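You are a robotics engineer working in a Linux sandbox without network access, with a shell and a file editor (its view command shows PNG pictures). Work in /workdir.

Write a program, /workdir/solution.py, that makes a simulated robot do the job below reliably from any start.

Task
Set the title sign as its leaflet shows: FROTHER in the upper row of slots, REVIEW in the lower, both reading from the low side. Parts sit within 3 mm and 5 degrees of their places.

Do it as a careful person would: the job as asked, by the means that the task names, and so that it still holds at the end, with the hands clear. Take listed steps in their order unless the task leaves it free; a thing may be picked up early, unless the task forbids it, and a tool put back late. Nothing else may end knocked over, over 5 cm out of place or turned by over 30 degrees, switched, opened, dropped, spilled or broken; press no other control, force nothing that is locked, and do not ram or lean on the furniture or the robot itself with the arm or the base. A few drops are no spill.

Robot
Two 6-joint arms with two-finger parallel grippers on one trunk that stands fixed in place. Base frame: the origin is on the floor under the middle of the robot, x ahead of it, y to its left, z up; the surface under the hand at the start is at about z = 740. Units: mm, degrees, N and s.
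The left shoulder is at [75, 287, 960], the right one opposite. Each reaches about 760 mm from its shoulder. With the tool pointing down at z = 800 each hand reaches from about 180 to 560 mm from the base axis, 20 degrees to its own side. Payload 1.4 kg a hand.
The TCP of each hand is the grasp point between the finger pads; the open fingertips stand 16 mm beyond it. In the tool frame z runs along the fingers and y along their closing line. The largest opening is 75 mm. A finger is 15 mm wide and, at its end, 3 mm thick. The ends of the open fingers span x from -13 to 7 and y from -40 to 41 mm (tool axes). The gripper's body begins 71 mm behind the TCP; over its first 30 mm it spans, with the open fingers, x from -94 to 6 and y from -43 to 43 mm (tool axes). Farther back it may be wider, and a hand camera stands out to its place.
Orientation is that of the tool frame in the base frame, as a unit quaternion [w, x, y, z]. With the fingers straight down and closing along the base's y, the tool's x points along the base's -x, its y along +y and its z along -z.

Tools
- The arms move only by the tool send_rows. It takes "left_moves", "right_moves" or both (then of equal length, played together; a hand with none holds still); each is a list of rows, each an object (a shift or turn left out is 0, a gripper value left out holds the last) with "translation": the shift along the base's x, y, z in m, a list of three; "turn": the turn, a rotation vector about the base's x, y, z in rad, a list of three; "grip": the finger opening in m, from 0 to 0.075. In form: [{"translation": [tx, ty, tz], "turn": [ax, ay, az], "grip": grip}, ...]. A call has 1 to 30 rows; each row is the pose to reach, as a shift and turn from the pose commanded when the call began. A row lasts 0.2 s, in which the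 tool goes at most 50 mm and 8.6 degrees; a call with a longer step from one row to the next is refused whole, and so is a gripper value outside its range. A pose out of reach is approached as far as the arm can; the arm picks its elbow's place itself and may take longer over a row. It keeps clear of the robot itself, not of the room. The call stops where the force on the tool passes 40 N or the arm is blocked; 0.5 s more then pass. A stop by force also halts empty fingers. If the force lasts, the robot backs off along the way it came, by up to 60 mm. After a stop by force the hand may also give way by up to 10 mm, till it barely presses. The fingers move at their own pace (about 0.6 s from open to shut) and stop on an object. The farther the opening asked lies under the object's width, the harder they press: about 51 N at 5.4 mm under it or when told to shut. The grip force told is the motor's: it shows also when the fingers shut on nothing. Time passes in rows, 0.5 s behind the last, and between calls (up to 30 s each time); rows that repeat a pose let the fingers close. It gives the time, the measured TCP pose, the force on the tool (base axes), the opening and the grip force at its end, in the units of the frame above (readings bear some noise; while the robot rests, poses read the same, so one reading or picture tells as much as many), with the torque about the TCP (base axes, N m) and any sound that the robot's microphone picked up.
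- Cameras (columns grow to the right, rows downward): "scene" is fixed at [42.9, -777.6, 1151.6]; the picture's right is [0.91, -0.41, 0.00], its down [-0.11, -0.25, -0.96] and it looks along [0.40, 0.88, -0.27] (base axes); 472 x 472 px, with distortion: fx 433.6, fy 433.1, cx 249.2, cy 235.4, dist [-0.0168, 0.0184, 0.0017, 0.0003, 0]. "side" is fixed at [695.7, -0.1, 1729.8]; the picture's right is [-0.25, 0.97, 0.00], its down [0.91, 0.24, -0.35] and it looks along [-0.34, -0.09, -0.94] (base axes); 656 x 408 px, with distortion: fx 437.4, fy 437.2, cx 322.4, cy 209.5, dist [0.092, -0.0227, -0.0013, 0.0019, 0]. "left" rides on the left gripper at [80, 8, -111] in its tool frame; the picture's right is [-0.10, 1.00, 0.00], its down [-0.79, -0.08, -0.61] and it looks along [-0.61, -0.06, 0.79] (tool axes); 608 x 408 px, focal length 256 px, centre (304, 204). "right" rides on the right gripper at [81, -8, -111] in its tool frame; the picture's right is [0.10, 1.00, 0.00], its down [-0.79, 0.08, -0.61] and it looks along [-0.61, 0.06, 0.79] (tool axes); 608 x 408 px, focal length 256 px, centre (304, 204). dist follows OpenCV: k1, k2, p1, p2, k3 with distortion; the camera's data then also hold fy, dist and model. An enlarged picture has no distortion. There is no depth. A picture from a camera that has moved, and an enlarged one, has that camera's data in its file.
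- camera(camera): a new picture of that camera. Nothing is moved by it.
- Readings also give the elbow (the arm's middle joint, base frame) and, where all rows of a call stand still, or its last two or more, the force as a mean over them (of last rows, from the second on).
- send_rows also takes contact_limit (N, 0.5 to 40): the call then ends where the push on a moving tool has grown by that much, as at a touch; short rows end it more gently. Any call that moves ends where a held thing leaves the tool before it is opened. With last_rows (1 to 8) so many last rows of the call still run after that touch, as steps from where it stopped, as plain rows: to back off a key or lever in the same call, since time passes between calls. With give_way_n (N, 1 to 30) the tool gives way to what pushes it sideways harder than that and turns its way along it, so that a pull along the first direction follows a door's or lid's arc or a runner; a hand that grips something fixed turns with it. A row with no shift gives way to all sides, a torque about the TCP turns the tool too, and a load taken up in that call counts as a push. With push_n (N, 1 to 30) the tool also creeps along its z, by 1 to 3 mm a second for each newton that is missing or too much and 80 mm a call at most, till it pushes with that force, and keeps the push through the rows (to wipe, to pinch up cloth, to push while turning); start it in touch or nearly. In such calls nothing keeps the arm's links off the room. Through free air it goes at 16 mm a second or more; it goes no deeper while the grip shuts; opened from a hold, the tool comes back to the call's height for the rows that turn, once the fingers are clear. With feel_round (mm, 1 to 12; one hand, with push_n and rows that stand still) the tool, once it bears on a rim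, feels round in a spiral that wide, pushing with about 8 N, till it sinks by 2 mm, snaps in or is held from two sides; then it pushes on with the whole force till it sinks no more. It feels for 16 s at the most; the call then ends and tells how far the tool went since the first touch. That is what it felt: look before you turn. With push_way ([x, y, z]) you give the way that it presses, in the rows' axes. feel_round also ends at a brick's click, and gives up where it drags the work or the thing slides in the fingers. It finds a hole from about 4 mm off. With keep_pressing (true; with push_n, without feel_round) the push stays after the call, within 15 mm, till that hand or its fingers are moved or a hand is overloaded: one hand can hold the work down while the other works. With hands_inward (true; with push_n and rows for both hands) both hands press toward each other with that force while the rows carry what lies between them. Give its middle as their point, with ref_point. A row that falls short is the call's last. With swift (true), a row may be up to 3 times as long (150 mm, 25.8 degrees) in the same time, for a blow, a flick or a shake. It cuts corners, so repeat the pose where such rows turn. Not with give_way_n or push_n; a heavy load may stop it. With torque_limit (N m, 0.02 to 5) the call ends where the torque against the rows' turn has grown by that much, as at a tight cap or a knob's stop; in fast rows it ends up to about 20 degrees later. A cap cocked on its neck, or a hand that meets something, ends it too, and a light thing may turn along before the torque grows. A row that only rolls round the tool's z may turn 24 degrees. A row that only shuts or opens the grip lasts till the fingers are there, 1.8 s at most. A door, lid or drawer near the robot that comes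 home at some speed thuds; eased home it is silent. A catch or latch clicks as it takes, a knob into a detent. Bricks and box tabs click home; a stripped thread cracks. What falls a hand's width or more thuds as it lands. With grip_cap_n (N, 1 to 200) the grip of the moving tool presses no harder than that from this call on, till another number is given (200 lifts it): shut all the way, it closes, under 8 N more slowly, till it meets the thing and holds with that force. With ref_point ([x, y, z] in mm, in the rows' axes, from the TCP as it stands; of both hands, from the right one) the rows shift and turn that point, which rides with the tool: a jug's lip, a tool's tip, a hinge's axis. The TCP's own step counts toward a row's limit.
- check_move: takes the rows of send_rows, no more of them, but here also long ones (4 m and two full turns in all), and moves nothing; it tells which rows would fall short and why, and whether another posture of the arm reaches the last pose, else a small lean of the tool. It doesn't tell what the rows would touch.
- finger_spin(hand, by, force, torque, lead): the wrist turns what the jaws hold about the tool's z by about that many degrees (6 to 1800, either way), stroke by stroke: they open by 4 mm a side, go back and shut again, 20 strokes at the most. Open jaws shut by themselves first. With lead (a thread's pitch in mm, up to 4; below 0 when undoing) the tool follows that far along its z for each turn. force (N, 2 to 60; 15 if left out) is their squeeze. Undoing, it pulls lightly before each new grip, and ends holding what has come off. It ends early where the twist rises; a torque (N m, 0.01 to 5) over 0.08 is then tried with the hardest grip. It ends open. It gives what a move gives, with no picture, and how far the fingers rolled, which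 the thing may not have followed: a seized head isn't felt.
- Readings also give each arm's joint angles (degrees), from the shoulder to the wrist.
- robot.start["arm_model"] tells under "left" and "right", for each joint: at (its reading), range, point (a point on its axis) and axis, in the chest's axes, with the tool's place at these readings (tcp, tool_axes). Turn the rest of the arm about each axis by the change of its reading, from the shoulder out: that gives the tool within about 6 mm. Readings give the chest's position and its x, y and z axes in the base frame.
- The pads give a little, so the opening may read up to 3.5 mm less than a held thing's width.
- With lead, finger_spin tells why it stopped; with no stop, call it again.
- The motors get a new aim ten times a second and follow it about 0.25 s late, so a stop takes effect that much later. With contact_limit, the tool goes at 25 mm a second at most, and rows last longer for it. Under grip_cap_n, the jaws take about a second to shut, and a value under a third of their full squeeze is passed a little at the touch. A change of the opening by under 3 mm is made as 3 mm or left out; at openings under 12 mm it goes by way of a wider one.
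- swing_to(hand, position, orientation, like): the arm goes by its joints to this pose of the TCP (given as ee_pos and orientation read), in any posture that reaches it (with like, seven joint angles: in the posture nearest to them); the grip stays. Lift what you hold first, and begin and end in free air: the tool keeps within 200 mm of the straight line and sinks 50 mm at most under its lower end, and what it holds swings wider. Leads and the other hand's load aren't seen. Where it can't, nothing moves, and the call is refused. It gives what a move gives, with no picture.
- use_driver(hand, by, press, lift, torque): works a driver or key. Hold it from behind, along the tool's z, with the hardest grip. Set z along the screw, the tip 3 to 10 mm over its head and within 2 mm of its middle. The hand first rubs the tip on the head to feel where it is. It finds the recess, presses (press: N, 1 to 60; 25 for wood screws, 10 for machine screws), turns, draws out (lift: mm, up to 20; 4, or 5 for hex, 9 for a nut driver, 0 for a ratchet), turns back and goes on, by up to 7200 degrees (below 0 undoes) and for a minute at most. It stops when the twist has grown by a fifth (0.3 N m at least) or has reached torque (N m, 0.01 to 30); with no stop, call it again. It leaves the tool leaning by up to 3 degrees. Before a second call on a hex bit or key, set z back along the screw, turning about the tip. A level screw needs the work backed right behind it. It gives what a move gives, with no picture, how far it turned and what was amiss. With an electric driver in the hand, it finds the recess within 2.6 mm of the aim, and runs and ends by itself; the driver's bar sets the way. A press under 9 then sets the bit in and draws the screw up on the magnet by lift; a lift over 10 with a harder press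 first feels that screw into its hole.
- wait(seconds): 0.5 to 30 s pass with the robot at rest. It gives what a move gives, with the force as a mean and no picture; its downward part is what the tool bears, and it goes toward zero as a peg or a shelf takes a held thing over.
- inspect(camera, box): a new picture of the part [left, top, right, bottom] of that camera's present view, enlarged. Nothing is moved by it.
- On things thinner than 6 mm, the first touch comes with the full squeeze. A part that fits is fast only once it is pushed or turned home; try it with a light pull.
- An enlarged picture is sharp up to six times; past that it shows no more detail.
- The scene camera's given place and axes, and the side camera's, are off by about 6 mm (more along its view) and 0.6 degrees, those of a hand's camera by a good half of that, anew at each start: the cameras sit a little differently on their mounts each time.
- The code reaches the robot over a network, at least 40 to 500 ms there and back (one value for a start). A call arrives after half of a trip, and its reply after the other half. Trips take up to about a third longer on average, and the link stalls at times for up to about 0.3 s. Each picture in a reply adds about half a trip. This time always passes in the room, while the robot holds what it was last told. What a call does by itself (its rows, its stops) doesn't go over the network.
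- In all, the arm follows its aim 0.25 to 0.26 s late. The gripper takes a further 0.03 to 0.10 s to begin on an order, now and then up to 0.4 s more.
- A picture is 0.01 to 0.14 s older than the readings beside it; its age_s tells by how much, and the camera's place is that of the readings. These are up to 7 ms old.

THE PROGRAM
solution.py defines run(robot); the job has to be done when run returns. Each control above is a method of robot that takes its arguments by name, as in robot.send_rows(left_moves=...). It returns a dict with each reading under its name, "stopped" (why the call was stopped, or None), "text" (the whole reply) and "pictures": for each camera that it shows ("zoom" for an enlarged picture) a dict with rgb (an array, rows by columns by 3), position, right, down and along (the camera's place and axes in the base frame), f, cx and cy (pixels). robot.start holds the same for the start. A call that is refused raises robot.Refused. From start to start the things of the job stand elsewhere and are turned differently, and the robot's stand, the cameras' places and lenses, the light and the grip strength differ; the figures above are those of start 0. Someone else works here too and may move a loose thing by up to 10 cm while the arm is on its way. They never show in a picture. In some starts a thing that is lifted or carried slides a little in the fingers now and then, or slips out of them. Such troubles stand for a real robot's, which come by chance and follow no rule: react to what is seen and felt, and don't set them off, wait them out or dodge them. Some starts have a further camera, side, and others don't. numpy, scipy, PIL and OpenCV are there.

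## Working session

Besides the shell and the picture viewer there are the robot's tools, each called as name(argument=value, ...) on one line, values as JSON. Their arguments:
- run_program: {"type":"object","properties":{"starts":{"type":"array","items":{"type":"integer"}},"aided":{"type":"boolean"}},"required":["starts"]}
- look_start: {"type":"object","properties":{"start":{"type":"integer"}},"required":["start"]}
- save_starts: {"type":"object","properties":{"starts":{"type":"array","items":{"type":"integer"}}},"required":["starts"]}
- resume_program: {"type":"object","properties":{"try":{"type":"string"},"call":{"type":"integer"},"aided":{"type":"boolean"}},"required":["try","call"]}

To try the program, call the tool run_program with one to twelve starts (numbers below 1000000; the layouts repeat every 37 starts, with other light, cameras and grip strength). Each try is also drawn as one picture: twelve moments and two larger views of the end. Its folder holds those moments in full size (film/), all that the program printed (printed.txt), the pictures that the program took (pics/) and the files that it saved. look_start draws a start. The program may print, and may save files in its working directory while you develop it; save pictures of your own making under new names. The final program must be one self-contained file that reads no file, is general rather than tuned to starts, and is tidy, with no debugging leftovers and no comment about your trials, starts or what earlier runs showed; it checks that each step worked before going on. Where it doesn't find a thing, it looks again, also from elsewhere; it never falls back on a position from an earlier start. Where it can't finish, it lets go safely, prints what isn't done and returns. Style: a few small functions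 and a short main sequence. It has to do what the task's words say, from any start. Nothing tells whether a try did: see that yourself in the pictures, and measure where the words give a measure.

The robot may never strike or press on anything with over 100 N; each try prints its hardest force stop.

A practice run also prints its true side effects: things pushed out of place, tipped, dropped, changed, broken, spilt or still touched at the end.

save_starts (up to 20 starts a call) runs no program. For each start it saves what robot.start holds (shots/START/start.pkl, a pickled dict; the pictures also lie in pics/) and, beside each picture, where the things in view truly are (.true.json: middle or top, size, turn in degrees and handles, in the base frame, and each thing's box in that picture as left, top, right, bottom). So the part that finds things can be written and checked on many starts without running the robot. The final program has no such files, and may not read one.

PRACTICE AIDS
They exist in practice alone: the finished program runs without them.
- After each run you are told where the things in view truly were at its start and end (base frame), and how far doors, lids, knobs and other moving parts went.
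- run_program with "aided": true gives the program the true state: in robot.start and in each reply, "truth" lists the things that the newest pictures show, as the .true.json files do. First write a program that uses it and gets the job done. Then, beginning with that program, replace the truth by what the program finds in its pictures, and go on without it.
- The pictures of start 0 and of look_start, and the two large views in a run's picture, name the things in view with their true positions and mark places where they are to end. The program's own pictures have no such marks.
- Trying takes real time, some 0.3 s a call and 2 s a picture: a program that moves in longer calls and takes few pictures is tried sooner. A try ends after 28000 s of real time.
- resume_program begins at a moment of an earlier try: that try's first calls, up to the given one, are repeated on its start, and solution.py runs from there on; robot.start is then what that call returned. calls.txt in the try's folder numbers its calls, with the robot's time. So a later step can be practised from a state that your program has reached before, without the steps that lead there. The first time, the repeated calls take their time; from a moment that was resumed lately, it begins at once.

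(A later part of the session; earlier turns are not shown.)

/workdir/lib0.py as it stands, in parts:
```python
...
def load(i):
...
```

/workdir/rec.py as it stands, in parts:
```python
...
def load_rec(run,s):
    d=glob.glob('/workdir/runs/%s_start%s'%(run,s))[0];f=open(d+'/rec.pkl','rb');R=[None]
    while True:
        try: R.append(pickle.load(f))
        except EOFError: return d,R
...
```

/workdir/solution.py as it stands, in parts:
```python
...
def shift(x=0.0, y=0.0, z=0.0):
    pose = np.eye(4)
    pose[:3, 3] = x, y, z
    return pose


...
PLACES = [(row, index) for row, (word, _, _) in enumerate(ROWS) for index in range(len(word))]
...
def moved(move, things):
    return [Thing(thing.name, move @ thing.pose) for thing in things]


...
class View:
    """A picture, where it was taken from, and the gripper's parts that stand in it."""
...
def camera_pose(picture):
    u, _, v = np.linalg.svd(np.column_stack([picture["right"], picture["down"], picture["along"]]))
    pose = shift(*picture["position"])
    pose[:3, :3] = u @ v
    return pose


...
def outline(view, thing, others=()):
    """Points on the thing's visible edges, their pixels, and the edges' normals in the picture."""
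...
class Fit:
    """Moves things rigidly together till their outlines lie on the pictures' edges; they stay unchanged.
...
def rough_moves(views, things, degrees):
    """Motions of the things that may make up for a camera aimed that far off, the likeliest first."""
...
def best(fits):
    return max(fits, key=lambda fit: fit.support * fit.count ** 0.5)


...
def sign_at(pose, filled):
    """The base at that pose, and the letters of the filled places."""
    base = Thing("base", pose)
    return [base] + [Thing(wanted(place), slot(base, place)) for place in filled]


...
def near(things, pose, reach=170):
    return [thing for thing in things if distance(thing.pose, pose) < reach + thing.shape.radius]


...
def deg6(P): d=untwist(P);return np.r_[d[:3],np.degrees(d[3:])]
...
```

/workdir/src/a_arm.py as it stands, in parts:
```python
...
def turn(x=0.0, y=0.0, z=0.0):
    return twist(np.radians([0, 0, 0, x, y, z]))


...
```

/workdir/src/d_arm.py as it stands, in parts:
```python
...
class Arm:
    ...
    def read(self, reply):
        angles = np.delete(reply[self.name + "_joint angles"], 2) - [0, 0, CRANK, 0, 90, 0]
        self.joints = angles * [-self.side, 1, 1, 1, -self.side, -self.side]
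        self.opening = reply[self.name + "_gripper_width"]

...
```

```bash
cd /workdir && cat src/j_work.py
```

```text
# ---------------------------------------------------------------- looking closely

def seek(view, things, others, spread):
    """The best fit of things that move together, in a close view."""
    centre = middle(things[0])
    moves = [shift(*apply(move, centre[None])[0] - centre) for move in rough_moves([view], things, 5.5)[:6]]
    return best(Fit([view], moved(move, things), spread, (12, 7, 4, 3),
                    [other for other in others if other not in things]) for move in [np.eye(4), *moves])


def in_sight(view, letter, others):
    points = apply(letter.pose, letter.shape.points)
    return view.shows(points, [other for other in others if other is not letter]).mean() > 0.45


def locate(arm, view, things, others, spread):
    """Corrects the arm's pose by where the view shows things."""
    fit = seek(view, things, others, spread)
    LOG('locate', *[t.name for t in things], fit, deg6(inv(things[0].pose) @ fit.pose), view, [Thing(t.name, fit.pose @ inv(things[0].pose) @ t.pose) for t in things], others) #DBG
    if fit.support < 0.35:
        raise Trouble(f"the {things[0].name} is not where it was")
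    change = things[0].pose @ inv(fit.pose)
    arm.drift, view.pose = change @ arm.drift, change @ view.pose


def locate_base(arm, view, table, spot, others=()):
    locate(arm, view, [table.base, *near(table.seated.values(), spot, 70)], [*table.things(), *others], [4, 4, 4, 1, 1, 1])


def held_letter(arm):
    return Thing(arm.held, arm.pose @ inv(arm.hold))


def check_hold(arm, others, view=None):
    """Sees how the letter lies in the hand, and tells whether it could be seen."""
    view = view or arm.look(corners(held_letter(arm)))
    if not in_sight(view, held_letter(arm), others):
        return False
    pose = held_letter(arm).pose
    fit = seek(view, [Thing(arm.held, pose)], others, IN_HAND)
    if fit.support < 0.52:
        swung = [arm.pose @ shift(z=10) @ turn(y=angle) @ shift(z=-10) @ inv(arm.hold) for angle in range(-75, 76, 15)]
        turned = [pose @ turn(z=180)] if arm.held in LOPSIDED else []
        fit = best(seek(view, [Thing(arm.held, guess)], others, IN_HAND) for guess in swung + turned)
    LOG('in hand', arm.held, fit, deg6(inv(held_letter(arm).pose) @ fit.pose), view, [Thing(arm.held, fit.pose)], others) #DBG
    if fit.support > 0.35 and fit.count > 50:
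        arm.hold = inv(fit.pose) @ arm.pose
    return fit.support > 0.35


# ---------------------------------------------------------------- picking and placing

CLEARANCE = 22  # kept around a carried letter and the hand


def over(tool):
    """The pose from which the fingers come down on either side of a thing."""
    up = np.array([0, 0, 1]) - tool[2, 1] * tool[:3, 1]
    return shift(*32 * up / norm(up)) @ tool


def lower(arm, tool):
    """Comes down to a pose in free air, and checks the height."""
    arm.glide(tool, sway=NOD, by=arm.above(over(tool), 0))
    for _ in range(3):
        high = arm.pose[2, 3] - tool[2, 3]
        LOG('high', high) #DBG
        if abs(high) < 3:
            break
        arm.glide(shift(z=-np.clip(high / 2, -4, 4)) @ tool, sway=NOD)


def pick(table, letter, stance, grasp):
    arm, tool = grasp.arm, stance.pose @ grasp.hold
    arm.travel(over(tool), 18, grip=min(grasp.width + stance.play, 75))
    view, around = arm.look(apply(letter.pose, box(-35, 35, -35, 35, -5, 70))), near(table.things(), letter.pose)
    marks = [letter] if in_sight(view, letter, around) else near(around, letter.pose, 70)
    locate(arm, view, marks, around, [5, 5, 4, 1, 1, 4 if len(marks) == 1 and stands(letter.pose) else 1])
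    lower(arm, tool)
    LOG('at grasp', deg6(inv(stance.pose) @ arm.pose @ inv(grasp.hold))) #DBG
    arm.hold = inv(stance.pose if stance.askew else letter.pose) @ arm.pose
    arm.grip(0)
    LOG('opening', arm.opening, grasp.width) #DBG
    if not -6 < arm.opening - grasp.width < 7:
        arm.grip(grasp.width + stance.play)
        raise Trouble(f"the {letter.name} was not caught")
    arm.held = letter.name
    table.loose.remove(letter)
    arm.glide(arm.above(arm.pose, 32))
    check_hold(arm, table.things())


def convey(table, arm, tool, height):
    """Carries the held letter to `height` over a tool pose, no higher on the way than it has to be."""
    arm.target, arm.drift = tool, np.eye(4)
    start = arm.pose_at(arm.aim)
    high = np.array(arm.spaced(arm.column(tool, 0)[:1], arm.column(start, 0)[0], 20))
    poses = np.array([start, *map(arm.pose_at, high), arm.above(tool, height)])
    placed = apply(poses, np.vstack([hand_skin(arm.opening), apply(inv(arm.hold), LETTER_SKIN)]))
    placed = np.hstack([placed, poses[:, None, :3, 3] - [0, 0, LETTER_HEIGHT]])  # the letter may swing down
    ground = ndimage.maximum_filter(table.heights(), 2 * CLEARANCE + 1)[cells(placed)]
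    rises = (TABLE + ground + CLEARANCE - placed[..., 2]).max(1)
    levels = ndimage.maximum_filter1d(poses[:, 2, 3] + rises, 3).clip(max=TRAVEL)
    low = arm.solve(np.array([shift(z=level - pose[2, 3]) @ pose for pose, level in zip(poses, levels)])[1:-1])
    across = np.where(slack(low)[:, None] > 0, low, high)
    LOG('convey', levels.round()[::3]) #DBG
    arm.drive(settled([*arm.column(start, 0, levels[0])[::-1], *across, *arm.column(tool, height, levels[-1])], SWAY))


def let_go(arm, play):
    arm.grip(arm.opening + 2 + play)
    arm.held = None
    arm.lift()


def has_room(arm, room, tools, play, margin=1):
    return np.all(arm.slack(tools) > -4) and np.all(room.around(tools, hand_skin(arm.opening + play)) >= margin)


def need_room(table, arm, pose, play):
    if not has_room(arm, Room(table.heights()), pose @ arm.hold, play, 0):
        raise Trouble(f"the {arm.held} has shifted in the hand")


def put_down(table, arm, pose):
    need_room(table, arm, pose, APPROACH)
    convey(table, arm, pose @ arm.hold, 30)
    check_hold(arm, table.things())
    need_room(table, arm, pose, 0)
    arm.glide(shift(z=-9) @ pose @ arm.hold, step=5)
    LOG('down', deg6(inv(pose) @ held_letter(arm).pose)) #DBG
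    if held_letter(arm).pose[2, 3] > pose[2, 3] + 12:
        raise Trouble(f"the {arm.held} doesn't get down to the table")
    letter = Thing(arm.held, shift(*(held_letter(arm).pose - pose)[:2, 3]) @ pose)
    let_go(arm, APPROACH)
    table.add(letter)
    return letter


def slot_offset(table, arm, goal):
    """Looks at the held letter and the base. Gives the letter's offset from the goal, and whether it showed itself."""
    view = arm.look(np.vstack([corners(held_letter(arm)), apply(goal, box(-55, 55, -30, 30, 0, SLOT_DEPTH))]))
    locate_base(arm, view, table, goal, [held_letter(arm)])
    shown = check_hold(arm, table.things(), view)
    LOG('offset', deg6(inv(goal) @ held_letter(arm).pose), shown) #DBG
    return (inv(goal) @ held_letter(arm).pose)[:3, 3], shown


def leant(goal, lean, slide, height):
    """A letter's pose over its slot, leant (degrees along x and y) so that one corner of its foot is the lowest."""
    corner = np.array([17.5, 9, 0]) * np.sign(lean + [0])
    return goal @ shift(*corner + [*slide, height]) @ turn(-lean[1], lean[0]) @ shift(*-corner)


def choose_lean(table, arm, goal):
    """Toward the free end of the row, and toward the robot or away from it as far as there is room."""
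    room, along, toward = Room(table.heights()), np.sign(goal[:3, 0] @ table.base.pose[:3, 0]), -np.sign(goal[0, 1])
    for sideways, across in itertools.product((6, -6, 0), (12, -12, 8, -8, 5, -5, 0)):
        lean = [sideways * along, across * toward]
        poses = np.array([leant(goal, lean, [0, 0], 7), leant(goal, lean, -4 * np.sign(lean), 15)])
        if has_room(arm, room, poses @ arm.hold, 0, 2):
            break
    return lean


def ease_in(arm, goal, lean):
    """Dips a corner of the foot into the slot, slides it into the slot's corner, and sets the letter upright.

    Small sways and taps keep the arm's joints from sticking.
    """
    rows, reach = np.arange(28), np.clip(np.divide(lean, [6, 10]), -1, 1)
    parts = np.interp(rows, [15, 21], [1, 0])
    slides = np.interp(rows, [7, 15, 21, 26], [-5, 5, 4, 0])
    heights = np.interp(rows, [0, 7, 15, 21, 25], [18, 4, 1, -3, -6])
    side = np.cross([0, 0, 1], goal[:3, 3] - arm.shoulder)
    sways = 3 * np.sin(rows * np.pi / 2)[:, None] * side / norm(side) + (-1) ** rows[:, None] * np.array([0, 0, 4])
    poses = [shift(*fade * sway) @ leant(goal, [part * angle for angle in lean], slide * reach, height)
             for part, slide, height, sway, fade in zip(parts, slides, heights, sways, np.interp(rows, [-1, 2, 23, 27], [0, 1, 1, 0]))]
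    arm.glide(leant(goal, lean, -5 * reach, 24) @ arm.hold, sway=SWAY)
    arm.drive(list(arm.solve(np.array(poses) @ arm.hold)))


def insert(table, arm, goal):
    hover, bias, shown = SLOT_DEPTH + 22, np.zeros(2), False
    for _ in range(7):
        need_room(table, arm, goal, 0)
        if shown:
            arm.glide(arm.above(goal @ arm.hold, hover), sway=SWAY)
        else:
            convey(table, arm, goal @ arm.hold, hover)
        slot_offset(table, arm, goal)
        need_room(table, arm, goal, 0)
        lean = choose_lean(table, arm, goal) #DBG
        ease_in(arm, goal @ shift(*bias), choose_lean(table, arm, goal))
        offset, shown = slot_offset(table, arm, goal)
        LOG('RES', arm.held, lean, bias, offset, 'MISS' if offset[2] >= 7 else '') #DBG
        if offset[2] < (SLOT_DEPTH - 2 if norm(offset[:2]) < 1.8 else 7) and norm(offset[:2]) < 9:
            table.add(Thing(arm.held, goal))
            return let_go(arm, RELEASE)
        bias = np.clip(bias - 1.3 * np.sign(offset[:2]) * (abs(offset[:2]) > 2), -4, 4)
        if not shown:
            arm.lift()
            check_hold(arm, table.things())
    raise Trouble(f"the {arm.held} doesn't go into its slot")


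def carry(arms, table, letters, goals):
    """Brings one of the letters to one of the goals, by way of the table where it has to be gripped anew."""
    for _ in range(6):
        letter, way = best_route(arms, table, letters, goals)
        if way is None:
            break
        start, grasp, end = way[:3]
        LOG('=====', letter.name, len(way) // 2, grasp.arm.name, grasp.width, 'tilt', np.degrees(np.arccos(-(start.pose @ grasp.hold)[2, 2])), 'high' * int(grasp.cost > 0), 'start', float(start.cost), letter.pose[:3, 3], '->', end.pose[:3, 3]) #DBG
        arms[grasp.arm is arms[0]].park()
        pick(table, letter, start, grasp)
        if on_base(end.pose):
            insert(table, grasp.arm, end.pose)
        else:
            letters = [put_down(table, grasp.arm, end.pose)]
        if end in goals:
            return True
    return False


def clear_lane(arms, table, points, but=None):
    """Moves the letters that stand in the way of these points elsewhere."""
    lane = KDTree(points[points[:, 2] < TABLE + LETTER_HEIGHT + 6, :2])
    for letter in table.movable():
        if letter is not but and lane.query(letter.pose[:2, 3])[0] < 30:
            LOG('blocker', letter.name) #DBG
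            goals = [stance for stance in free_stances(table, letter) if lane.query(stance.pose[:2, 3])[0] > 38]
            if not carry(arms, table, [letter], goals):
                raise Trouble(f"the {letter.name} can't be moved out of the way")


def bring(arms, table, letters, goals):
    """Like carry, but moves other letters aside if they block every way."""
    if carry(arms, table, letters, goals):
        return True
    letters = [letter for letter in letters if letter in table.loose]
    letter, way = best_route(arms, table.cleared(), letters, goals)
    if way is None:
        return False
    hands = [apply(stance.pose @ grasp.hold, hand_skin(grasp.width + stance.play)) for stance, grasp in (way[:2], way[:-3:-1])]
    clear_lane(arms, table, np.vstack(hands), but=letter)
    room = Room(table.heights(but=letter))
    return carry(arms, table, [letter], [goal for goal in goals if on_base(goal.pose) or room.around(goal.pose, LETTER_SKIN + [0, 0, 20]) > 7])


# ---------------------------------------------------------------- moving the base

def slots_cost(arms, table, places):
    """What the best grasp costs at the hardest of these slots when its turn comes."""
    stages = [(place, table.cleared(PLACES[:PLACES.index(place)])) for place in places]
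    return max((least_cost(arms, Room(stage.heights()), Thing(wanted(place), np.eye(4)), slot_stances(stage, place))
                for place, stage in stages), default=0)


def pulled(table, pull):
    """The table as it would be with the base pulled toward the robot, and without the movable letters."""
    base, *seated = moved(shift(-pull), [table.base, *table.seated.values()])
    return Table(base, seated + table.cleared().loose, table.bare, table.clutter)


def pull_to_free(arms, table):
    """How far the base has to come toward the robot for a letter behind it to be picked up."""
    behind = [letter for letter in table.movable() if middle(letter)[0] > table.base.pose[0, 3]]
    for pull, letter in itertools.product(range(40, int(table.base.pose[0, 3]) - 350, 20), behind):
        if least_cost(arms, Room(pulled(table, pull - 20).heights()), letter, starts(letter)) < 5:
            return pull
    return 0


def pull_needed(arms, table, places):
    """How far the base has to come toward the robot for these slots to be well in reach, if it can be moved."""
    if slots_cost(arms, table, places) < 4 or any(clamp(arm, table, -40) is None for arm in arms):
        return 0
    pulls = [0, *range(40, int(table.base.pose[0, 3]) - 440, 20)]
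    return min(pulls, key=lambda pull: slots_cost(arms, pulled(table, pull), places) + pull / 70)


def clamp(arm, table, travel):
    """The best pose in which the open fingers straddle this arm's end of the base's high step, if there is one."""
    base, cleared = table.base.pose, table.cleared()
    end, shifts = np.sign(base[1, 0]) * arm.side, [shift(x) for x in np.linspace(0, travel, 6)]
    ways = np.array(list(itertools.product((130, 142), (54, 64, 74), range(-42, 43, 6), range(14, 60, 4))))
    tools = np.array([base @ pointing([end * along, ROWS[0][1], height], 90 * (1 + end) + askew, tilt)
                      for along, height, askew, tilt in ways])
    room, rest = Room(cleared.heights()), Room(np.maximum(table.clutter, height_map(cleared.loose)))
    margins = np.min([room.around(tools, hand_skin(75))] + [rest.around(move @ tools, hand_skin(75)) for move in shifts], axis=0)
    costs = np.max([strain(arm, move @ tools) for move in shifts], axis=0) + [TIGHTNESS.get(m, np.inf) for m in margins]
    costs += ways[:, 1] / 60 + (ways[:, 2] / 18) ** 2
    if np.isinf(costs.min()) or min(rest.around(move @ base, BASE_SKIN) for move in shifts[1:]) < 2:
        return None
    LOG('clamp', arm.name, costs.min(), margins[costs.argmin()], ways[costs.argmin()]) #DBG
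    return tools[costs.argmin()]


def together(arms, goals, step):
    """Moves both hands in step, straight to their goals."""
    starts = [arm.pose_at(arm.aim) for arm in arms]
    count = int(max(map(distance, starts, goals)) / step) + 1
    play({arm: [*arm.solve(np.array(blend(start, goal, count) + [goal]))] for arm, start, goal in zip(arms, starts, goals)})
    LOG('together', *[(arm.pose - goal)[:3, 3] for arm, goal in zip(arms, goals)]) #DBG


def haul(arms, travel):
    """Shuts both grips, lifts the base just off the table (dragged, it would tip), and sets it down farther along x."""
    play({arm: [arm.aim] * 2 for arm in arms}, grip=0)
    LOG('clamped', *[arm.opening for arm in arms]) #DBG
    if not all(34 < arm.opening < 58 for arm in arms):
        raise Trouble("the base was not caught")
    low, rises = [arm.pose for arm in arms], np.full(2, 12.0)
    for _ in range(5):
        short = np.array([8 + (pose - arm.pose)[2, 3] for pose, arm in zip(low, arms)])
        LOG('short', short, rises) #DBG
        if short.max() < 2:
            break
        rises += short.clip(0)
        together(arms, [shift(z=rise) @ pose for pose, rise in zip(low, rises)], 3)
    together(arms, [shift(travel, 0, rise) @ pose for pose, rise in zip(low, rises)], 6)
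    together(arms, [shift(travel, 0, -4) @ pose for pose in low], 3)


def move_base(arms, table, travel):
    """Carries the base along x with both hands; of a long way only half, as the hands have to grip anew."""
    travel = travel if abs(travel) < 150 else travel / 2
    tools = [clamp(arm, table, travel) for arm in arms]
    if any(tool is None for tool in tools):
        raise Trouble("the hands can't move the base")
    swept = np.vstack([apply(table.base.pose, BASE_SKIN), *[apply(tool, hand_skin(75))[::3] for tool in tools]])
    clear_lane(arms, table, np.vstack([swept + [x, 0, 0] for x in np.linspace(0, travel, 20)]))
    for arm in arms:
        arm.park()
    for arm, tool in zip(arms, tools):
        arm.travel(tool, 75, grip=75)
        locate_base(arm, arm.look(apply(shift(*tool[:3, 3]), box(-60, 60, -70, 70, -60, 30))), table, tool)
        lower(arm, tool)
    try:
        haul(arms, travel)
    finally:
        play({arm: [arm.aim] * 2 for arm in arms}, grip=75)
    for thing in [table.base, *table.seated.values()]:
        thing.pose = shift(travel) @ thing.pose
    for arm in arms:
        arm.lift()
```

```bash
cd /workdir && grep -n -B6 -A3 "TROUBLE" runs/027_start20/log.txt | cut -c1-170; ls runs/027_start20 | head -20; ls runs | tail -8
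```

```text
108-100 in hand O s0.55 n75 [ 4.  -0.   5.5 -0.1 -2.7  0.1] #21
109-100 offset [ 7.6  0.4  8.6 -1.2 -3.4  0.2] True
110-100 RES O [np.float64(6.0), np.float64(12.0)] [-1.3  0. ] [7.6 0.4 8.6] MISS
111-102 locate base F R s0.67 n362 [-0.2  1.1  0.6  0.  -0.   0.1] #22
112-102 in hand O s0.53 n85 [ 0.3  0.7  4.4  0.7 -1.8  0.8] #23
113-102 offset [ 2.6 -3.1 39.7 -2.4 -4.5  0.6] True
114:102 TROUBLE the O has shifted in the hand
115-107 in hand O s0.56 n90 [-6.7 -0.7 -8.5 -0.5  7.  -1. ] #24
116-107 convey [945. 945. 893.]
117-109 in hand O s0.71 n100 [-1.7 -0.  -0.5 -0.1  3.8  0. ] #25
--
286-270 opening 11.6 12
287-272 in hand W s0.71 n149 [-0.4 -0.8 -0.1  0.8 -0.1 -0.1] #66
288-272 convey [824. 824. 824.]
289-274 in hand W s0.75 n154 [ 0.5 -0.   0.1 -0.  -0.3 -0. ] #67
290-275 down [-4.4 -1.1  2.  -0.2  0.5 -0. ]
291-280 locate base H E R s0.27 n654 [-1.1 -3.6 -1.  -1.9 -1.1  0.1] #68
292:280 TROUBLE the base is not where it was
293-291 scene s0.65 n2659
294-335 cal left True s0.62 n1442
295-335 cal left True s0.81 n88
--
508-491 in hand W s0.73 n163 [-0.9  1.2  0.2  0.2 -0.3 -0.2] #98
509-491 convey [947. 956. 956. 956. 898.]
510-493 locate base H E R I E s0.58 n642 [-2.3 -2.1  0.1 -0.1  0.3  0.1] #99
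511-493 in hand W s0.68 n158 [ 0.8 -0.  -0.1  0.  -1.   0.1] #100
512-493 offset [ 3.1  2.1 33.2  0.3 -1.4 -0.1] True
513-496 locate base H E R I E s0.16 n545 [-0.8 -7.6  8.9 -1.7 -0.2  0.9] #101
514:496 TROUBLE the base is not where it was
515-499 in hand W s0.64 n142 [ 3.3 -0.2  0.4 -0.4 -4.4 -0.1] #102
516-499 convey [889. 956. 956. 956. 923. 869. 824. 824. 824.]
517-502 in hand W s0.67 n160 [ 0.  -0.1  0.2  0.1  0.5  0.8] #103
calls.txt
d001.jpg
d002.jpg
d003.jpg
d004.jpg
d005.jpg
d006.jpg
d007.jpg
d008.jpg
d009.jpg
d010.jpg
d011.jpg
d012.jpg
d013.jpg
d014.jpg
d015.jpg
d016.jpg
d017.jpg
d018.jpg
d019.jpg
026_start12
026_start15
026_start17
026_start2
027_start15
027_start17
027_start19
027_start20
```

```bash
cd /workdir && python3 -c "
import cv2,numpy as np
ims=[cv2.imread('runs/027_start20/d%03d.jpg'%n) for n in (68,99,101,22)]
print([i.shape for i in ims])
ims=[cv2.resize(i,(608,408)) for i in ims]
cv2.imwrite('v/a.jpg',np.vstack([np.hstack(ims[:2]),np.hstack(ims[2:])]))
"; sed -n 280,292p runs/027_start20/log.txt | cut -c1-200; sed -n 500,530p runs/027_start20/log.txt | cut -c1-200
```

```text
[(408, 608, 3), (408, 608, 3), (408, 608, 3), (408, 608, 3)]
263 down [ 3.5  0.5 -1.3 -0.2 -0.5 -0.1]
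265 blocker W
265 ===== W 1 left 12 tilt 21.0  start 0.0 [389.8 -42.6 739.7] -> [365. -50. 740.]
268 locate W s0.70 n231 [-0.   2.9  2.4  0.2  0.6 -0. ] #65
269 high 0.7
269 at grasp [ 1.  -1.3  0.7  0.1 -0.1 -0. ]
270 opening 11.6 12
272 in hand W s0.71 n149 [-0.4 -0.8 -0.1  0.8 -0.1 -0.1] #66
272 convey [824. 824. 824.]
274 in hand W s0.75 n154 [ 0.5 -0.   0.1 -0.  -0.3 -0. ] #67
275 down [-4.4 -1.1  2.  -0.2  0.5 -0. ]
280 locate base H E R s0.27 n654 [-1.1 -3.6 -1.  -1.9 -1.1  0.1] #68
280 TROUBLE the base is not where it was
483 locate base T H E R V I s0.62 n246 [-0.7  0.5 -0.6 -0.4 -0.1 -0. ] #96
483 offset [-0.4  0.2  0.1  0.3  0.6 -0.3] False
483 RES E [np.float64(6.0), np.float64(5.0)] [0. 0.] [-0.4  0.2  0.1] 
485 ===== W 1 left 12 tilt 45.1  start 0.0 [372.1 -53.  739.5] -> [510.5 114.1 750. ]
487 locate W s0.71 n205 [-3.2  3.6  0.   0.7  0.9 -0.6] #97
488 high 1.1
488 at grasp [-0.4  1.   1.1 -0.1 -0.  -0.1]
489 opening 11.6 12
491 in hand W s0.73 n163 [-0.9  1.2  0.2  0.2 -0.3 -0.2] #98
491 convey [947. 956. 956. 956. 898.]
493 locate base H E R I E s0.58 n642 [-2.3 -2.1  0.1 -0.1  0.3  0.1] #99
493 in hand W s0.68 n158 [ 0.8 -0.  -0.1  0.  -1.   0.1] #100
493 offset [ 3.1  2.1 33.2  0.3 -1.4 -0.1] True
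496 locate base H E R I E s0.16 n545 [-0.8 -7.6  8.9 -1.7 -0.2  0.9] #101
496 TROUBLE the base is not where it was
499 in hand W s0.64 n142 [ 3.3 -0.2  0.4 -0.4 -4.4 -0.1] #102
499 convey [889. 956. 956. 956. 923. 869. 824. 824. 824.]
502 in hand W s0.67 n160 [ 0.  -0.1  0.2  0.1  0.5  0.8] #103
503 down [-0.9  2.8 -1.8  0.6  0.7  0.1]
514 scene s0.68 n3078
558 cal left True s0.66 n1550
558 cal left True s0.67 n856
558 cal left True s0.66 n1434
558 cal left True s0.62 n1426
558 cal left True s0.67 n1403
558 cal left True s0.57 n2022
558 cal left True s0.64 n1488
558 cal left False s0.66 n1551
558 cal left False s0.67 n852
558 cal left False s0.66 n1433
558 cal left False s0.62 n1426
```

View /workdir/v/a.jpg

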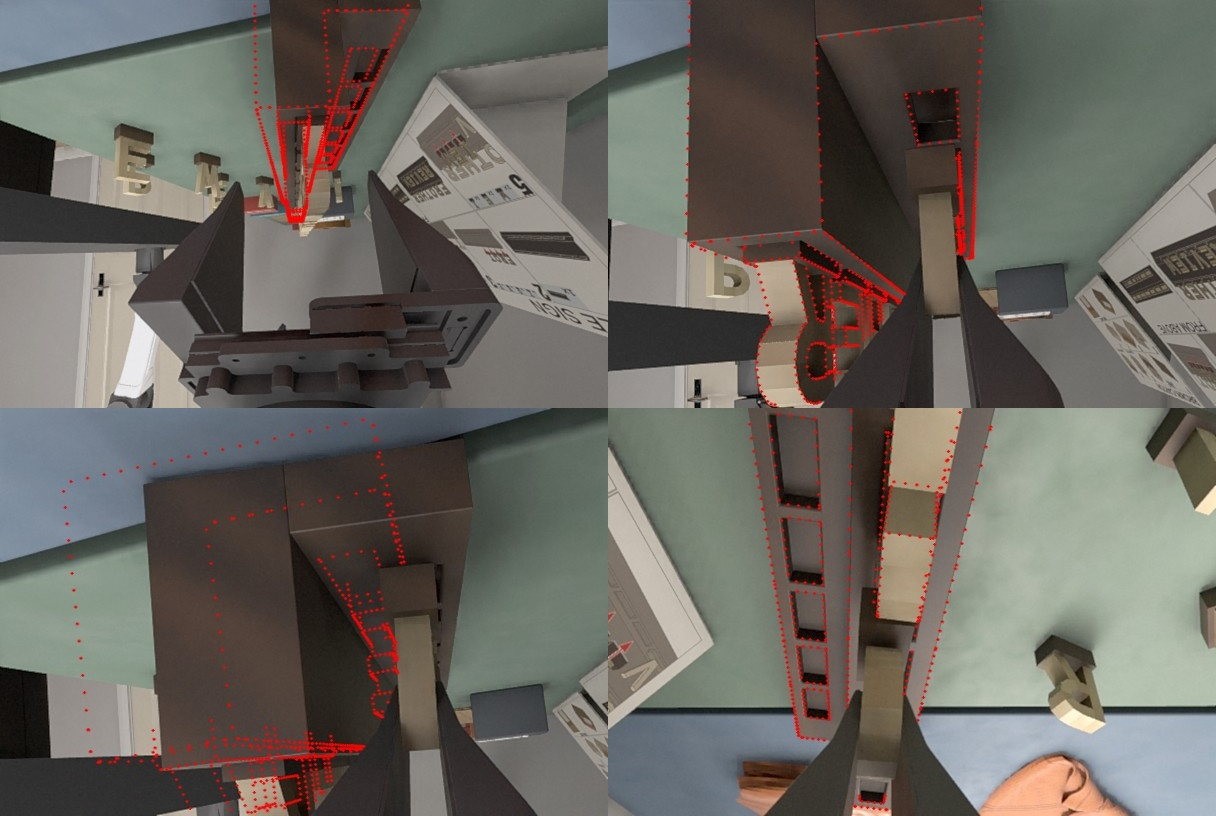

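```bash
cd /workdir && cat rec.py t52.py; python3 - <<'E'
import pickle,numpy as np
f=open('runs/027_start20/rec.pkl','rb');n=0;last=None
while True:
    try: m,k,d=pickle.load(f)
    except EOFError: break
    n+=1
    tr=d.get('truth')
    if tr:
        for t in tr:
            if 'base' in t.get('name','') :
                p=t.get('middle') or t.get('top')
                cur=np.r_[p,t.get('turn',0)]
                if last is None or abs(cur-last).max()>1.5:
                    print(n,m,cur);last=cur
E
```

```text
import pickle,glob,sys
def load_rec(run,s):
    d=glob.glob('/workdir/runs/%s_start%s'%(run,s))[0];f=open(d+'/rec.pkl','rb');R=[None]
    while True:
        try: R.append(pickle.load(f))
        except EOFError: return d,R
if __name__=='__main__':
    d,R=load_rec(*sys.argv[1:3])
    for n in sys.argv[3:]: print(n,R[int(n)][0],R[int(n)][2]['text'][:900])
from rec import *
import numpy as np
np.set_printoptions(precision=1,suppress=True,linewidth=200)
_,R=load_rec(*sys.argv[1:3])
for n in range(int(sys.argv[3]),int(sys.argv[4])):
    m,k,r=R[n]
    if 'left_ee_pos' in r: print(n,m,'%.0f'%r['t'],*[np.array(r[h+'_'+q]) for h in('left','right') for q in('ee_pos','wrist_force')],r['stopped'] or '',[l for l in r['text'].split('\n') if 'sound' in l or 'hear' in l])
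    else:
        b=[t for t in r.get('truth',[]) if 'sign base' in t['name']]
        if b: print(n,m,b[0]['centre'],b[0]['yaw'])
1 send_rows [None 0]Traceback (most recent call last):
  File "<stdin>", line 13, in <module>
TypeError: unsupported operand type(s) for -: 'NoneType' and 'NoneType'
```

```bash
cd /workdir && python3 t52.py 027 20 273 293 | cut -c1-200; python3 t52.py 027 20 490 500 | cut -c1-200; grep SURVEY runs/027_start20/log.txt | cut -c1-100
```

```text
273 send_rows 622 [359.6 -24.5 818.7] [0.  1.5 0. ] [ 378.9 -359.2 1088. ] [ 0.8  0.3 -0.2]  []
274 inspect [542.0, 19.0, 781.0] 79.0
275 send_rows 624 [362.6 -28.9 789.7] [-1.1 -0.1  4.3] [ 378.8 -359.2 1088. ] [ 0.6 -0.6 -0.3]  []
276 send_rows 626 [362.8 -28.5 788.4] [-1.  -0.5  0.2] [ 378.8 -359.2 1088.1] [0.4 0.4 0.1]  []
277 send_rows 628 [363.3 -26.4 961. ] [-1.   1.3 -0.7] [ 378.8 -359.2 1088.1] [ 0.5  0.7 -0.3]  []
278 send_rows 631 [ 381.   358.6 1092.2] [ 1.1 -0.3  0.9] [ 378.8 -359.2 1088.1] [0.8 0.8 0.8]  []
279 send_rows 638 [546.7 169.  869. ] [ 2.3 -0.5  0.5] [ 378.8 -359.2 1088.2] [0.7 0.4 1. ]  []
280 inspect [542.0, 19.0, 781.0] 79.0
281 send_rows 640 [548.8 170.2 971.8] [-5.9  0.3 -2.2] [ 378.9 -359.2 1088.3] [1.1 0.8 0.4]  []
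282 swing_to 641 [543.3 169.4 960.5] [-3.4  0.7 -0.7] [ 378.9 -359.2 1088.3] [0.7 0.  1.1]  []
283 send_rows 642 [545.7 169.4 964.4] [-3.5 -0.1 -1.1] [ 378.9 -359.2 1088.3] [ 0.2 -0.2  0.3]  []
284 swing_to 643 [545.7 169.4 964.4] [-2.8 -0.6 -1.3] [ 378.9 -359.7 1088.3] [-0.4  0.4 -0.2]  []
285 send_rows 647 [ 381.1  357.7 1091. ] [-0.6 -0.4  1.4] [ 378.9 -359.6 1088.3] [ 0.2  0.4 -1.2]  []
286 inspect [542.0, 19.0, 781.0] 79.0
287 inspect [542.0, 19.0, 781.0] 79.0
288 inspect [542.0, 19.0, 781.0] 79.0
289 inspect [542.0, 19.0, 781.0] 79.0
290 inspect [542.0, 19.0, 781.0] 79.0
291 inspect [542.0, 19.0, 781.0] 79.0
292 send_rows 659 [330.6  37.6 999.1] [-1.3  1.6 -1.8] [ 378.9 -359.8 1088.5] [-1.   0.4  0.8]  []
490 send_rows 1097 [361.4 -29.5 803.8] [-0.1  1.  -2. ] [ 379.3 -361.6 1088.5] [ 0.7 -0.3 -1. ]  []
491 inspect [456.0, 17.0, 781.0] 80.0
492 send_rows 1104 [502.7 130.9 833.8] [ 0.6 -1.1  0. ] [ 379.3 -361.7 1088.6] [ 0.  -0.8  0. ]  []
493 inspect [456.0, 17.0, 781.0] 80.0
494 send_rows 1109 [523.3 125.9 824.8] [ 3.4 -1.3 -0.5] [ 379.3 -361.7 1088.6] [0.3 0.1 0.2]  []
495 send_rows 1115 [524.1 129.4 828.1] [-2.6  3.2  8.3] [ 379.3 -361.7 1088.6] [-0.1  0.3 -0.1]  []
496 inspect [456.0, 17.0, 781.0] 80.0
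497 send_rows 1119 [524.9 128.5 969. ] [ 2.4 -0.3  0.6] [ 379.3 -361.7 1088.7] [-0.5 -0.2  0.7]  []
498 swing_to 1120 [524.2 129.3 969.3] [-1.  -0.1  0.2] [ 379.3 -361.7 1088.7] [-0.1  0.1  0.2]  []
499 inspect [456.0, 17.0, 781.0] 80.0
56 SURVEY base [549.9  18.7] 80.1 seated  loose R(532,-307,110) O(540,-248,66) T(344,-240,19) L(291,
163 SURVEY base [549.4  19.6] 80.2 seated FR loose R(532,-304,110) T(344,-238,19) L(292,-234,-70) V(
335 SURVEY base [549.3  19.8] 80.0 seated FROTHER loose R(532,-306,110) I(567,-224,90) L(292,-233,-6
405 SURVEY base [466.5  12.5] 80.7 seated FROTHER loose R(532,-310,110) L(293,-236,-70) I(568,-229,9
558 SURVEY base [466.5  12.5] 80.7 seated FROTHERREVIE loose L(293,-237,-70) P(291,-12,-74) W(367,74
622 SURVEY base [466.6  13.1] 80.7 seated FROTHERREVIEW loose L(293,-236,-70) P(291,-11,-74)
691 SURVEY base [533.7  13.6] 81.8 seated FROTHERREVIEW loose L(292,-235,-70) P(289,-10,-74)
```

```bash
cd /workdir && cat sh.py; ls runs/027_start20/pics | sed -n '1,3p;$p'; cat > t70.py <<'E'
import sys,glob,json
from rec import *
import solution as S
from solution import *
from PIL import Image
d,R=load_rec('027','20')
pics=sorted(glob.glob(d+'/pics/*.png'))
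idx=[n for n in range(1,len(R)) if R[n][2]['pictures']]
print(len(pics),len(idx))
for n in (280,493,496):
    print(n,R[n][0],R[n][1],[ (t['name'],t['centre'],t['yaw']) for t in R[n][2]['truth'] if 'base' in t['name']], R[n-1][2].get('left_joint angles'))
E
python3 t70.py
```

```text
import sys,cv2,glob,numpy as np
d=glob.glob('runs/%s_start%s'%(sys.argv[1],sys.argv[2]))[0];n=[int(a) for a in sys.argv[3:]]
ims=[cv2.resize(cv2.imread('%s/d%03d.jpg'%(d,i)),(608,408))[::-1,::-1].copy() for i in n]
for i,im in zip(n,ims): cv2.putText(im,str(i),(5,25),0,.8,(255,0,0),2)
k=3 if len(ims)>4 else 2 if len(ims)>1 else 1;ims+=[ims[0]*0]*(-len(ims)%k)
cv2.imwrite('v/a.jpg',np.vstack([np.hstack(ims[i:i+k]) for i in range(0,len(ims),k)]),[1,88])
000_left.json
000_left.png
000_right.json
743_zoom.png
331 327
280 inspect {'camera': 'left', 'box': [0, 0, 608, 408]} [('stepped sign base', [542.0, 19.0, 781.0], 79.0)] [6.2, 67.7, 0.0, 28.0, 87.3, 48.3, -84.2]
493 inspect {'camera': 'left', 'box': [74, 0, 492, 280]} [('stepped sign base', [456.0, 17.0, 781.0], 80.0)] [10.4, 56.0, 0.0, 59.6, 68.6, 45.2, -85.4]
496 inspect {'camera': 'left', 'box': [35, 0, 424, 260]} [('stepped sign base', [456.0, 17.0, 781.0], 80.0)] [9.1, 55.3, 0.0, 63.3, 59.4, 41.8, -85.8]
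```

```bash
cd /workdir && cat > t70.py <<'E'
import sys,glob,json
from rec import *
import solution as S
from solution import *
from PIL import Image
np.set_printoptions(precision=1,suppress=True,linewidth=200)
d,R=load_rec('027','20')
print([p.split('/')[-1] for p in sorted(glob.glob(d+'/pics/*.png')) if any(k in p for k in('/27','/28','/49'))])
def view_of(n,f):
    p=dict(R[n][2]['pictures']['zoom']);p['rgb']=np.array(Image.open(f).convert('RGB'))
    return View(p,camera_pose(p))
E
python3 t70.py; sed -n '275,283p;490,498p' runs/027_start20/calls.txt | cut -c1-150
```

```text
['271_zoom.png', '274_zoom.png', '281_zoom.png', '285_zoom.png', '287_zoom.png', '492_zoom.png', '496_zoom.png', '499_zoom.png']
275 624.4 s send_rows
276 625.6 s send_rows
277 627.5 s send_rows
278 631.0 s send_rows
279 637.7 s send_rows
280 637.9 s inspect
281 640.1 s send_rows
282 641.0 s swing_to
283 642.0 s send_rows
490 1096.7 s send_rows
491 1096.9 s inspect
492 1104.1 s send_rows
493 1104.2 s inspect
494 1108.6 s send_rows
495 1115.1 s send_rows
496 1115.3 s inspect
497 1118.9 s send_rows
498 1119.8 s swing_to
```

```bash
cd /workdir && ls runs/027_start20/pics | grep png | sed -n '115,135p;215,232p' | tr '\n' ' '; cat replay.py | head -40
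```

```text
281_zoom.png 285_zoom.png 287_zoom.png 293_zoom.png 297_zoom.png 299_zoom.png 306_zoom.png 310_zoom.png 312_zoom.png 319_zoom.png 325_zoom.png 326_zoom.png 327_zoom.png 328_zoom.png 329_zoom.png 330_zoom.png 332_zoom.png 333_zoom.png 335_zoom.png 336_zoom.png 338_zoom.png 524_zoom.png 527_zoom.png 530_zoom.png 535_zoom.png 539_zoom.png 541_zoom.png 544_zoom.png 547_zoom.png 550_zoom.png 557_zoom.png 558_zoom.png 559_zoom.png 560_zoom.png 561_zoom.png 562_zoom.png 565_zoom.png 566_zoom.png 568_zoom.png """offline replay of a recorded survey: replay.py RUN START last_call nfilled"""
from core import *
import core,pickle,json,time
from rec import load_rec
def setup(run,s,end):
    d,R=load_rec(run,s)
    class Rb: start=pickle.load(open(d+'/start.pkl','rb'))
    arms=[Arm(Rb,n) for n in('left','right')]
    first=max(n for n in range(1,end+1) if R[n][0]=='inspect' and R[n][1]['camera']=='scene' and not(R[n-1][0]=='inspect' and R[n-1][1]['camera']=='scene'))
    F=sorted(glob.glob(d+'/pics/*_zoom.png'),key=lambda f:int(f.split('/')[-1].split('_')[0]))
    def pic(n):
        p=dict(R[n][2]['pictures']['zoom']);p['rgb']=cv2.imread(F[sum(x[0]=='inspect' for x in R[1:n])])[...,::-1].copy();return p
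    scene=[];tours={a.name:[] for a in arms};last=None
    for n in range(first,end+1):
        m,k,r=R[n]
        if m!='inspect':
            for a in arms: a.read(r)
            continue
        if k['camera']=='scene': p=pic(n);scene.append(View(p,camera_pose(p)));continue
        a=arms[k['camera']=='right']
        if k['box'][1]!=0 or k['box'][3]!=204: continue
        if last!=a.name: tours[a.name].append([]);last=a.name
        cam=a.camera_at(a.joints);v=View(pic(n),cam,gripper(cam@inv(a.mount),a.opening))
        if k['box'][0]==0: tours[a.name][-1].append(Stop(a.joints,[v]))
        else: tours[a.name][-1][-1].views.append(v)
    core.scene_views=lambda r:scene
    def tour(arm,x,y):
        print('tour',arm.name,len(tours[arm.name]),'%.0fs'%(time.time()-T0))
        return tours[arm.name].pop(0)
    core.tour=tour;Arm.park=lambda s:None
    return Rb,arms
if __name__=='__main__':
    Rb,arms=setup(sys.argv[1],sys.argv[2],int(sys.argv[3]));T0=time.time()
    def L(*a):
        if a[0]=='cal': print('%s%s %.2f/%d'%(a[1][0],'R'*a[2],a[3].support,a[3].count),end=' ')
        elif a[0]=='slot': print('\n'*(a[1]==(0,0))+'%s %.2f/%d z%.1f'%(wanted(a[1]),a[2].support,a[2].count,a[4][2]),end=' | ')
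        elif a[0]=='named': print('\n',*a)
    core.LOG=L
    _,R=load_rec(*sys.argv[1:3]);b=[t for r in R[int(sys.argv[3])-12:int(sys.argv[3])] for t in r[2].get('truth',[]) if 'sign base' in t['name']][0]
    T0_=pickle.load(open(sorted(glob.glob('runs/%s_start%s/table*.pkl'%tuple(sys.argv[1:3])),key=lambda f:int(f.split('table')[-1][:-4]))[0],'rb'));b0=[t for r in R[1:50] for t in r[2].get('truth',[]) if 'sign base' in t['name']][0]
```

```bash
cd /workdir && cat > t70.py <<'E'
import sys,glob,json,pickle
from rec import *
import solution as S
from solution import *
np.set_printoptions(precision=1,suppress=True,linewidth=200)
d,R=load_rec('027','20')
F=sorted(glob.glob(d+'/pics/*_zoom.png'),key=lambda f:int(f.split('/')[-1].split('_')[0]))
def view_of(n):
    p=dict(R[n][2]['pictures']['zoom']);p['rgb']=cv2.imread(F[sum(x[0]=='inspect' for x in R[1:n])])[...,::-1].copy()
    return View(p,camera_pose(p))
out=[]
for n,tb,ns in ((280,163,7),(493,405,12),(496,405,12)):
    T=pickle.load(open(d+'/table%d.pkl'%tb,'rb'))
    v=view_of(n);sign=sign_at(T['base'],PLACES[:ns])
    things=[sign[0]]+near(sign[1:],v.pose,220)
    fits=[Fit([v],moved(m,things),[20,20,20,4,4,4],(12,8,5,3)) for m in rough_moves([v],things,14)[:8]]
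    f=best(fits)
    truecam=inv(f.move)@v.pose
    print(n,'%.2f'%f.support,f.count,'cam err (cam frame)',deg6(inv(v.pose)@truecam),'world',(truecam-v.pose)[:3,3])
    im=v.rgb[...,::-1].copy()
    for t in moved(f.move,things):
        for px,py in outline(v,t,moved(f.move,things))[1]: cv2.circle(im,(int(px),int(py)),1,(0,0,255),-1)
    out.append(im)
cv2.imwrite('v/a.jpg',np.hstack(out))
E
OMP_NUM_THREADS=1 python3 t70.py
```

```text
280 0.27 615 cam err (cam frame) [ 7.8 -1.3  5.3  0.3 -1.6 -3.2] world [ 7.1 -5.7 -2.7]
493 0.28 956 cam err (cam frame) [ 8.6  0.7 -8.1 -0.3 -2.1  0.1] world [10.1  6.2  1.2]
496 0.27 844 cam err (cam frame) [ -1.9 -10.9   1.   -2.7   0.1   1.5] world [ -1.6   0.1 -11. ]
```

View /workdir/v/a.jpg

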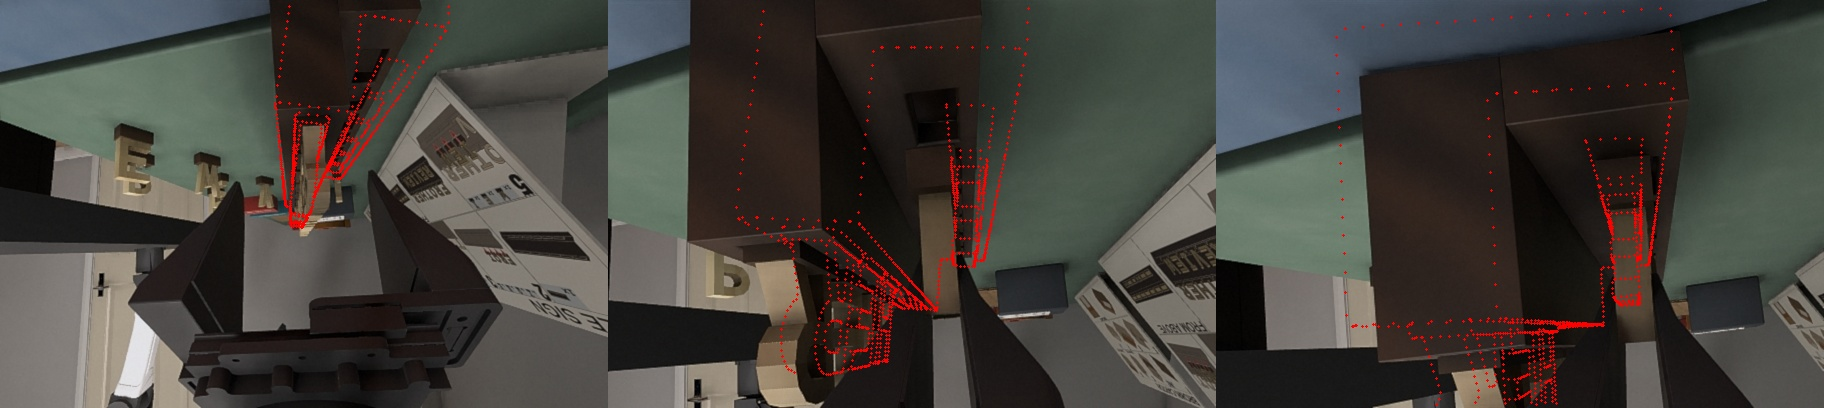

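```bash
cd /workdir && cat > t70.py <<'E'
import sys,glob,json,pickle,time
from rec import *
import solution as S
from solution import *
np.set_printoptions(precision=1,suppress=True,linewidth=200)
d,R=load_rec('027','20')
F=sorted(glob.glob(d+'/pics/*_zoom.png'),key=lambda f:int(f.split('/')[-1].split('_')[0]))
def view_of(n):
    p=dict(R[n][2]['pictures']['zoom']);p['rgb']=cv2.imread(F[sum(x[0]=='inspect' for x in R[1:n])])[...,::-1].copy()
    return View(p,camera_pose(p))
out=[];true={}
for n,tb,ns in ((280,163,7),(493,405,12),(496,405,12)):
    T=pickle.load(open(d+'/table%d.pkl'%tb,'rb'))
    v=view_of(n);sign=sign_at(T['base'],PLACES[:ns])
    things=[sign[0]]+near(sign[1:],v.pose,160)
    t0=time.time()
    fits=[Fit([v],moved(shift(*m),things),[10,10,10,3,3,3],(20,12,8,5,3)) for m in itertools.product((-24,-12,0,12,24),(-16,0,16),(-16,0,16))]
    f=best(fits)
    truecam=inv(f.move)@v.pose;true[n]=(truecam,v.pose)
    print(n,'%.2f'%f.support,f.count,'cam err (cam frame)',deg6(inv(v.pose)@truecam),'world',(truecam-v.pose)[:3,3],time.time()-t0,sorted(round(g.support,2) for g in fits)[-8:])
    im=v.rgb[...,::-1].copy()
    for t in moved(f.move,things):
        for px,py in outline(v,t,moved(f.move,things))[1]: cv2.circle(im,(int(px),int(py)),1,(0,0,255),-1)
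    out.append(im)
cv2.imwrite('v/a.jpg',np.hstack(out))
pickle.dump(true,open('t70.pkl','wb'))
E
OMP_NUM_THREADS=1 python3 t70.py
```

```text
280 0.58 566 cam err (cam frame) [-4.9 -2.2 -0.5 -0.2 -0.4  8.2] world [-4.9  1.4 -1.8] 1.9444701671600342 [np.float64(0.37), np.float64(0.38), np.float64(0.58), np.float64(0.58), np.float64(0.58), np.float64(0.58), np.float64(0.58), np.float64(0.58)]
493 0.33 805 cam err (cam frame) [ 0.9 -4.2  4.1 -2.1 -1.5  7.5] world [-0.  -3.6 -4.8] 2.666233539581299 [np.float64(0.19), np.float64(0.19), np.float64(0.2), np.float64(0.22), np.float64(0.23), np.float64(0.28), np.float64(0.29), np.float64(0.33)]
496 0.34 715 cam err (cam frame) [ -5.2   1.9 -12.7   0.3   2.9  -0.8] world [-3.  13.2  2.6] 2.203129768371582 [np.float64(0.21), np.float64(0.22), np.float64(0.23), np.float64(0.23), np.float64(0.24), np.float64(0.28), np.float64(0.34), np.float64(0.36)]
```

View /workdir/v/a.jpg

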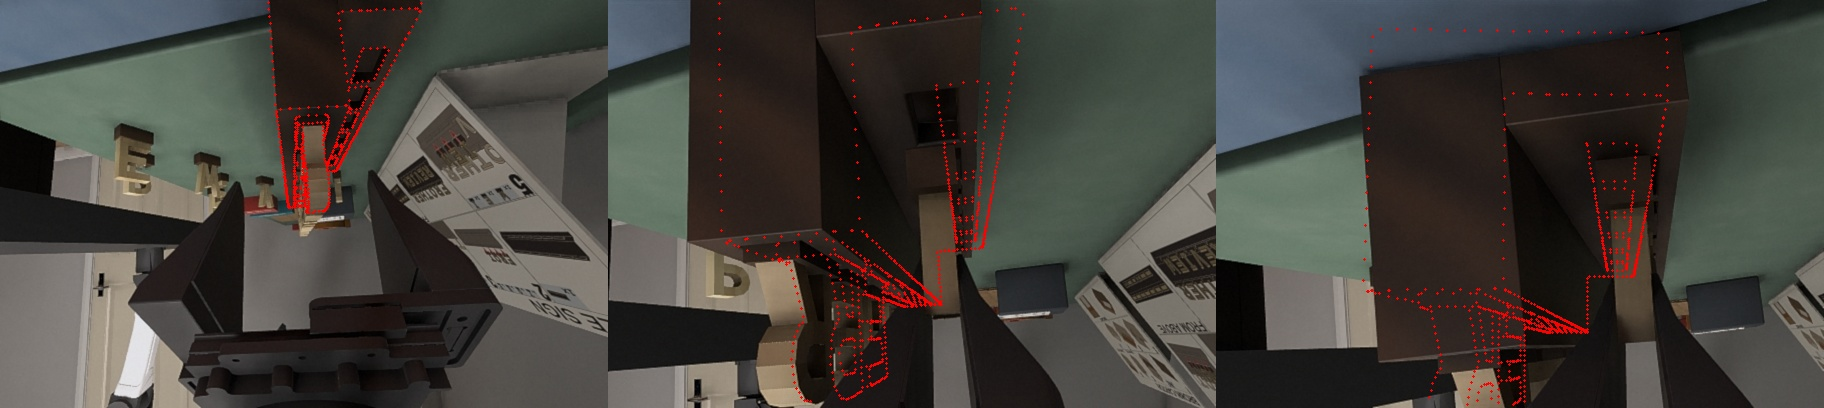

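```bash
cd /workdir && python3 - <<'E'
s=open('t70.py').read()
s=s.replace("v=view_of(n);sign","v=view_of(n);raw=v.pose;v.pose=raw@turn(z=7.5);sign").replace("truecam=inv(f.move)@v.pose;","truecam=inv(f.move)@v.pose;v0=v.pose;").replace("deg6(inv(v.pose)@truecam)","deg6(inv(raw)@truecam)").replace("sorted(round(g.support,2)","sorted(round(float(g.support),2)").replace("(truecam,v.pose)","(truecam,raw)").replace("(-24,-12,0,12,24),(-16,0,16),(-16,0,16)","(-20,-10,0,10,20),(-10,0,10,20),(-10,0,10)")
open('t70.py','w').write(s)
E
OMP_NUM_THREADS=1 python3 t70.py
```

```text
280 0.59 565 cam err (cam frame) [  2.5   4.  -23.   -0.3  -0.4   8.2] world [ 5.2 21.5  8. ] 2.945977210998535 [0.58, 0.58, 0.58, 0.58, 0.58, 0.58, 0.58, 0.59]
493 0.41 807 cam err (cam frame) [-0.7 -0.6 -4.2  0.  -1.3  8.1] world [ 0.1  4.3 -0. ] 5.044549942016602 [0.26, 0.27, 0.38, 0.4, 0.41, 0.41, 0.41, 0.41]
496 0.31 667 cam err (cam frame) [-9.2 -7.1  6.2  0.   3.4  3.8] world [-9.9 -4.  -7.8] 4.8554604053497314 [0.28, 0.29, 0.29, 0.29, 0.3, 0.3, 0.31, 0.31]
```

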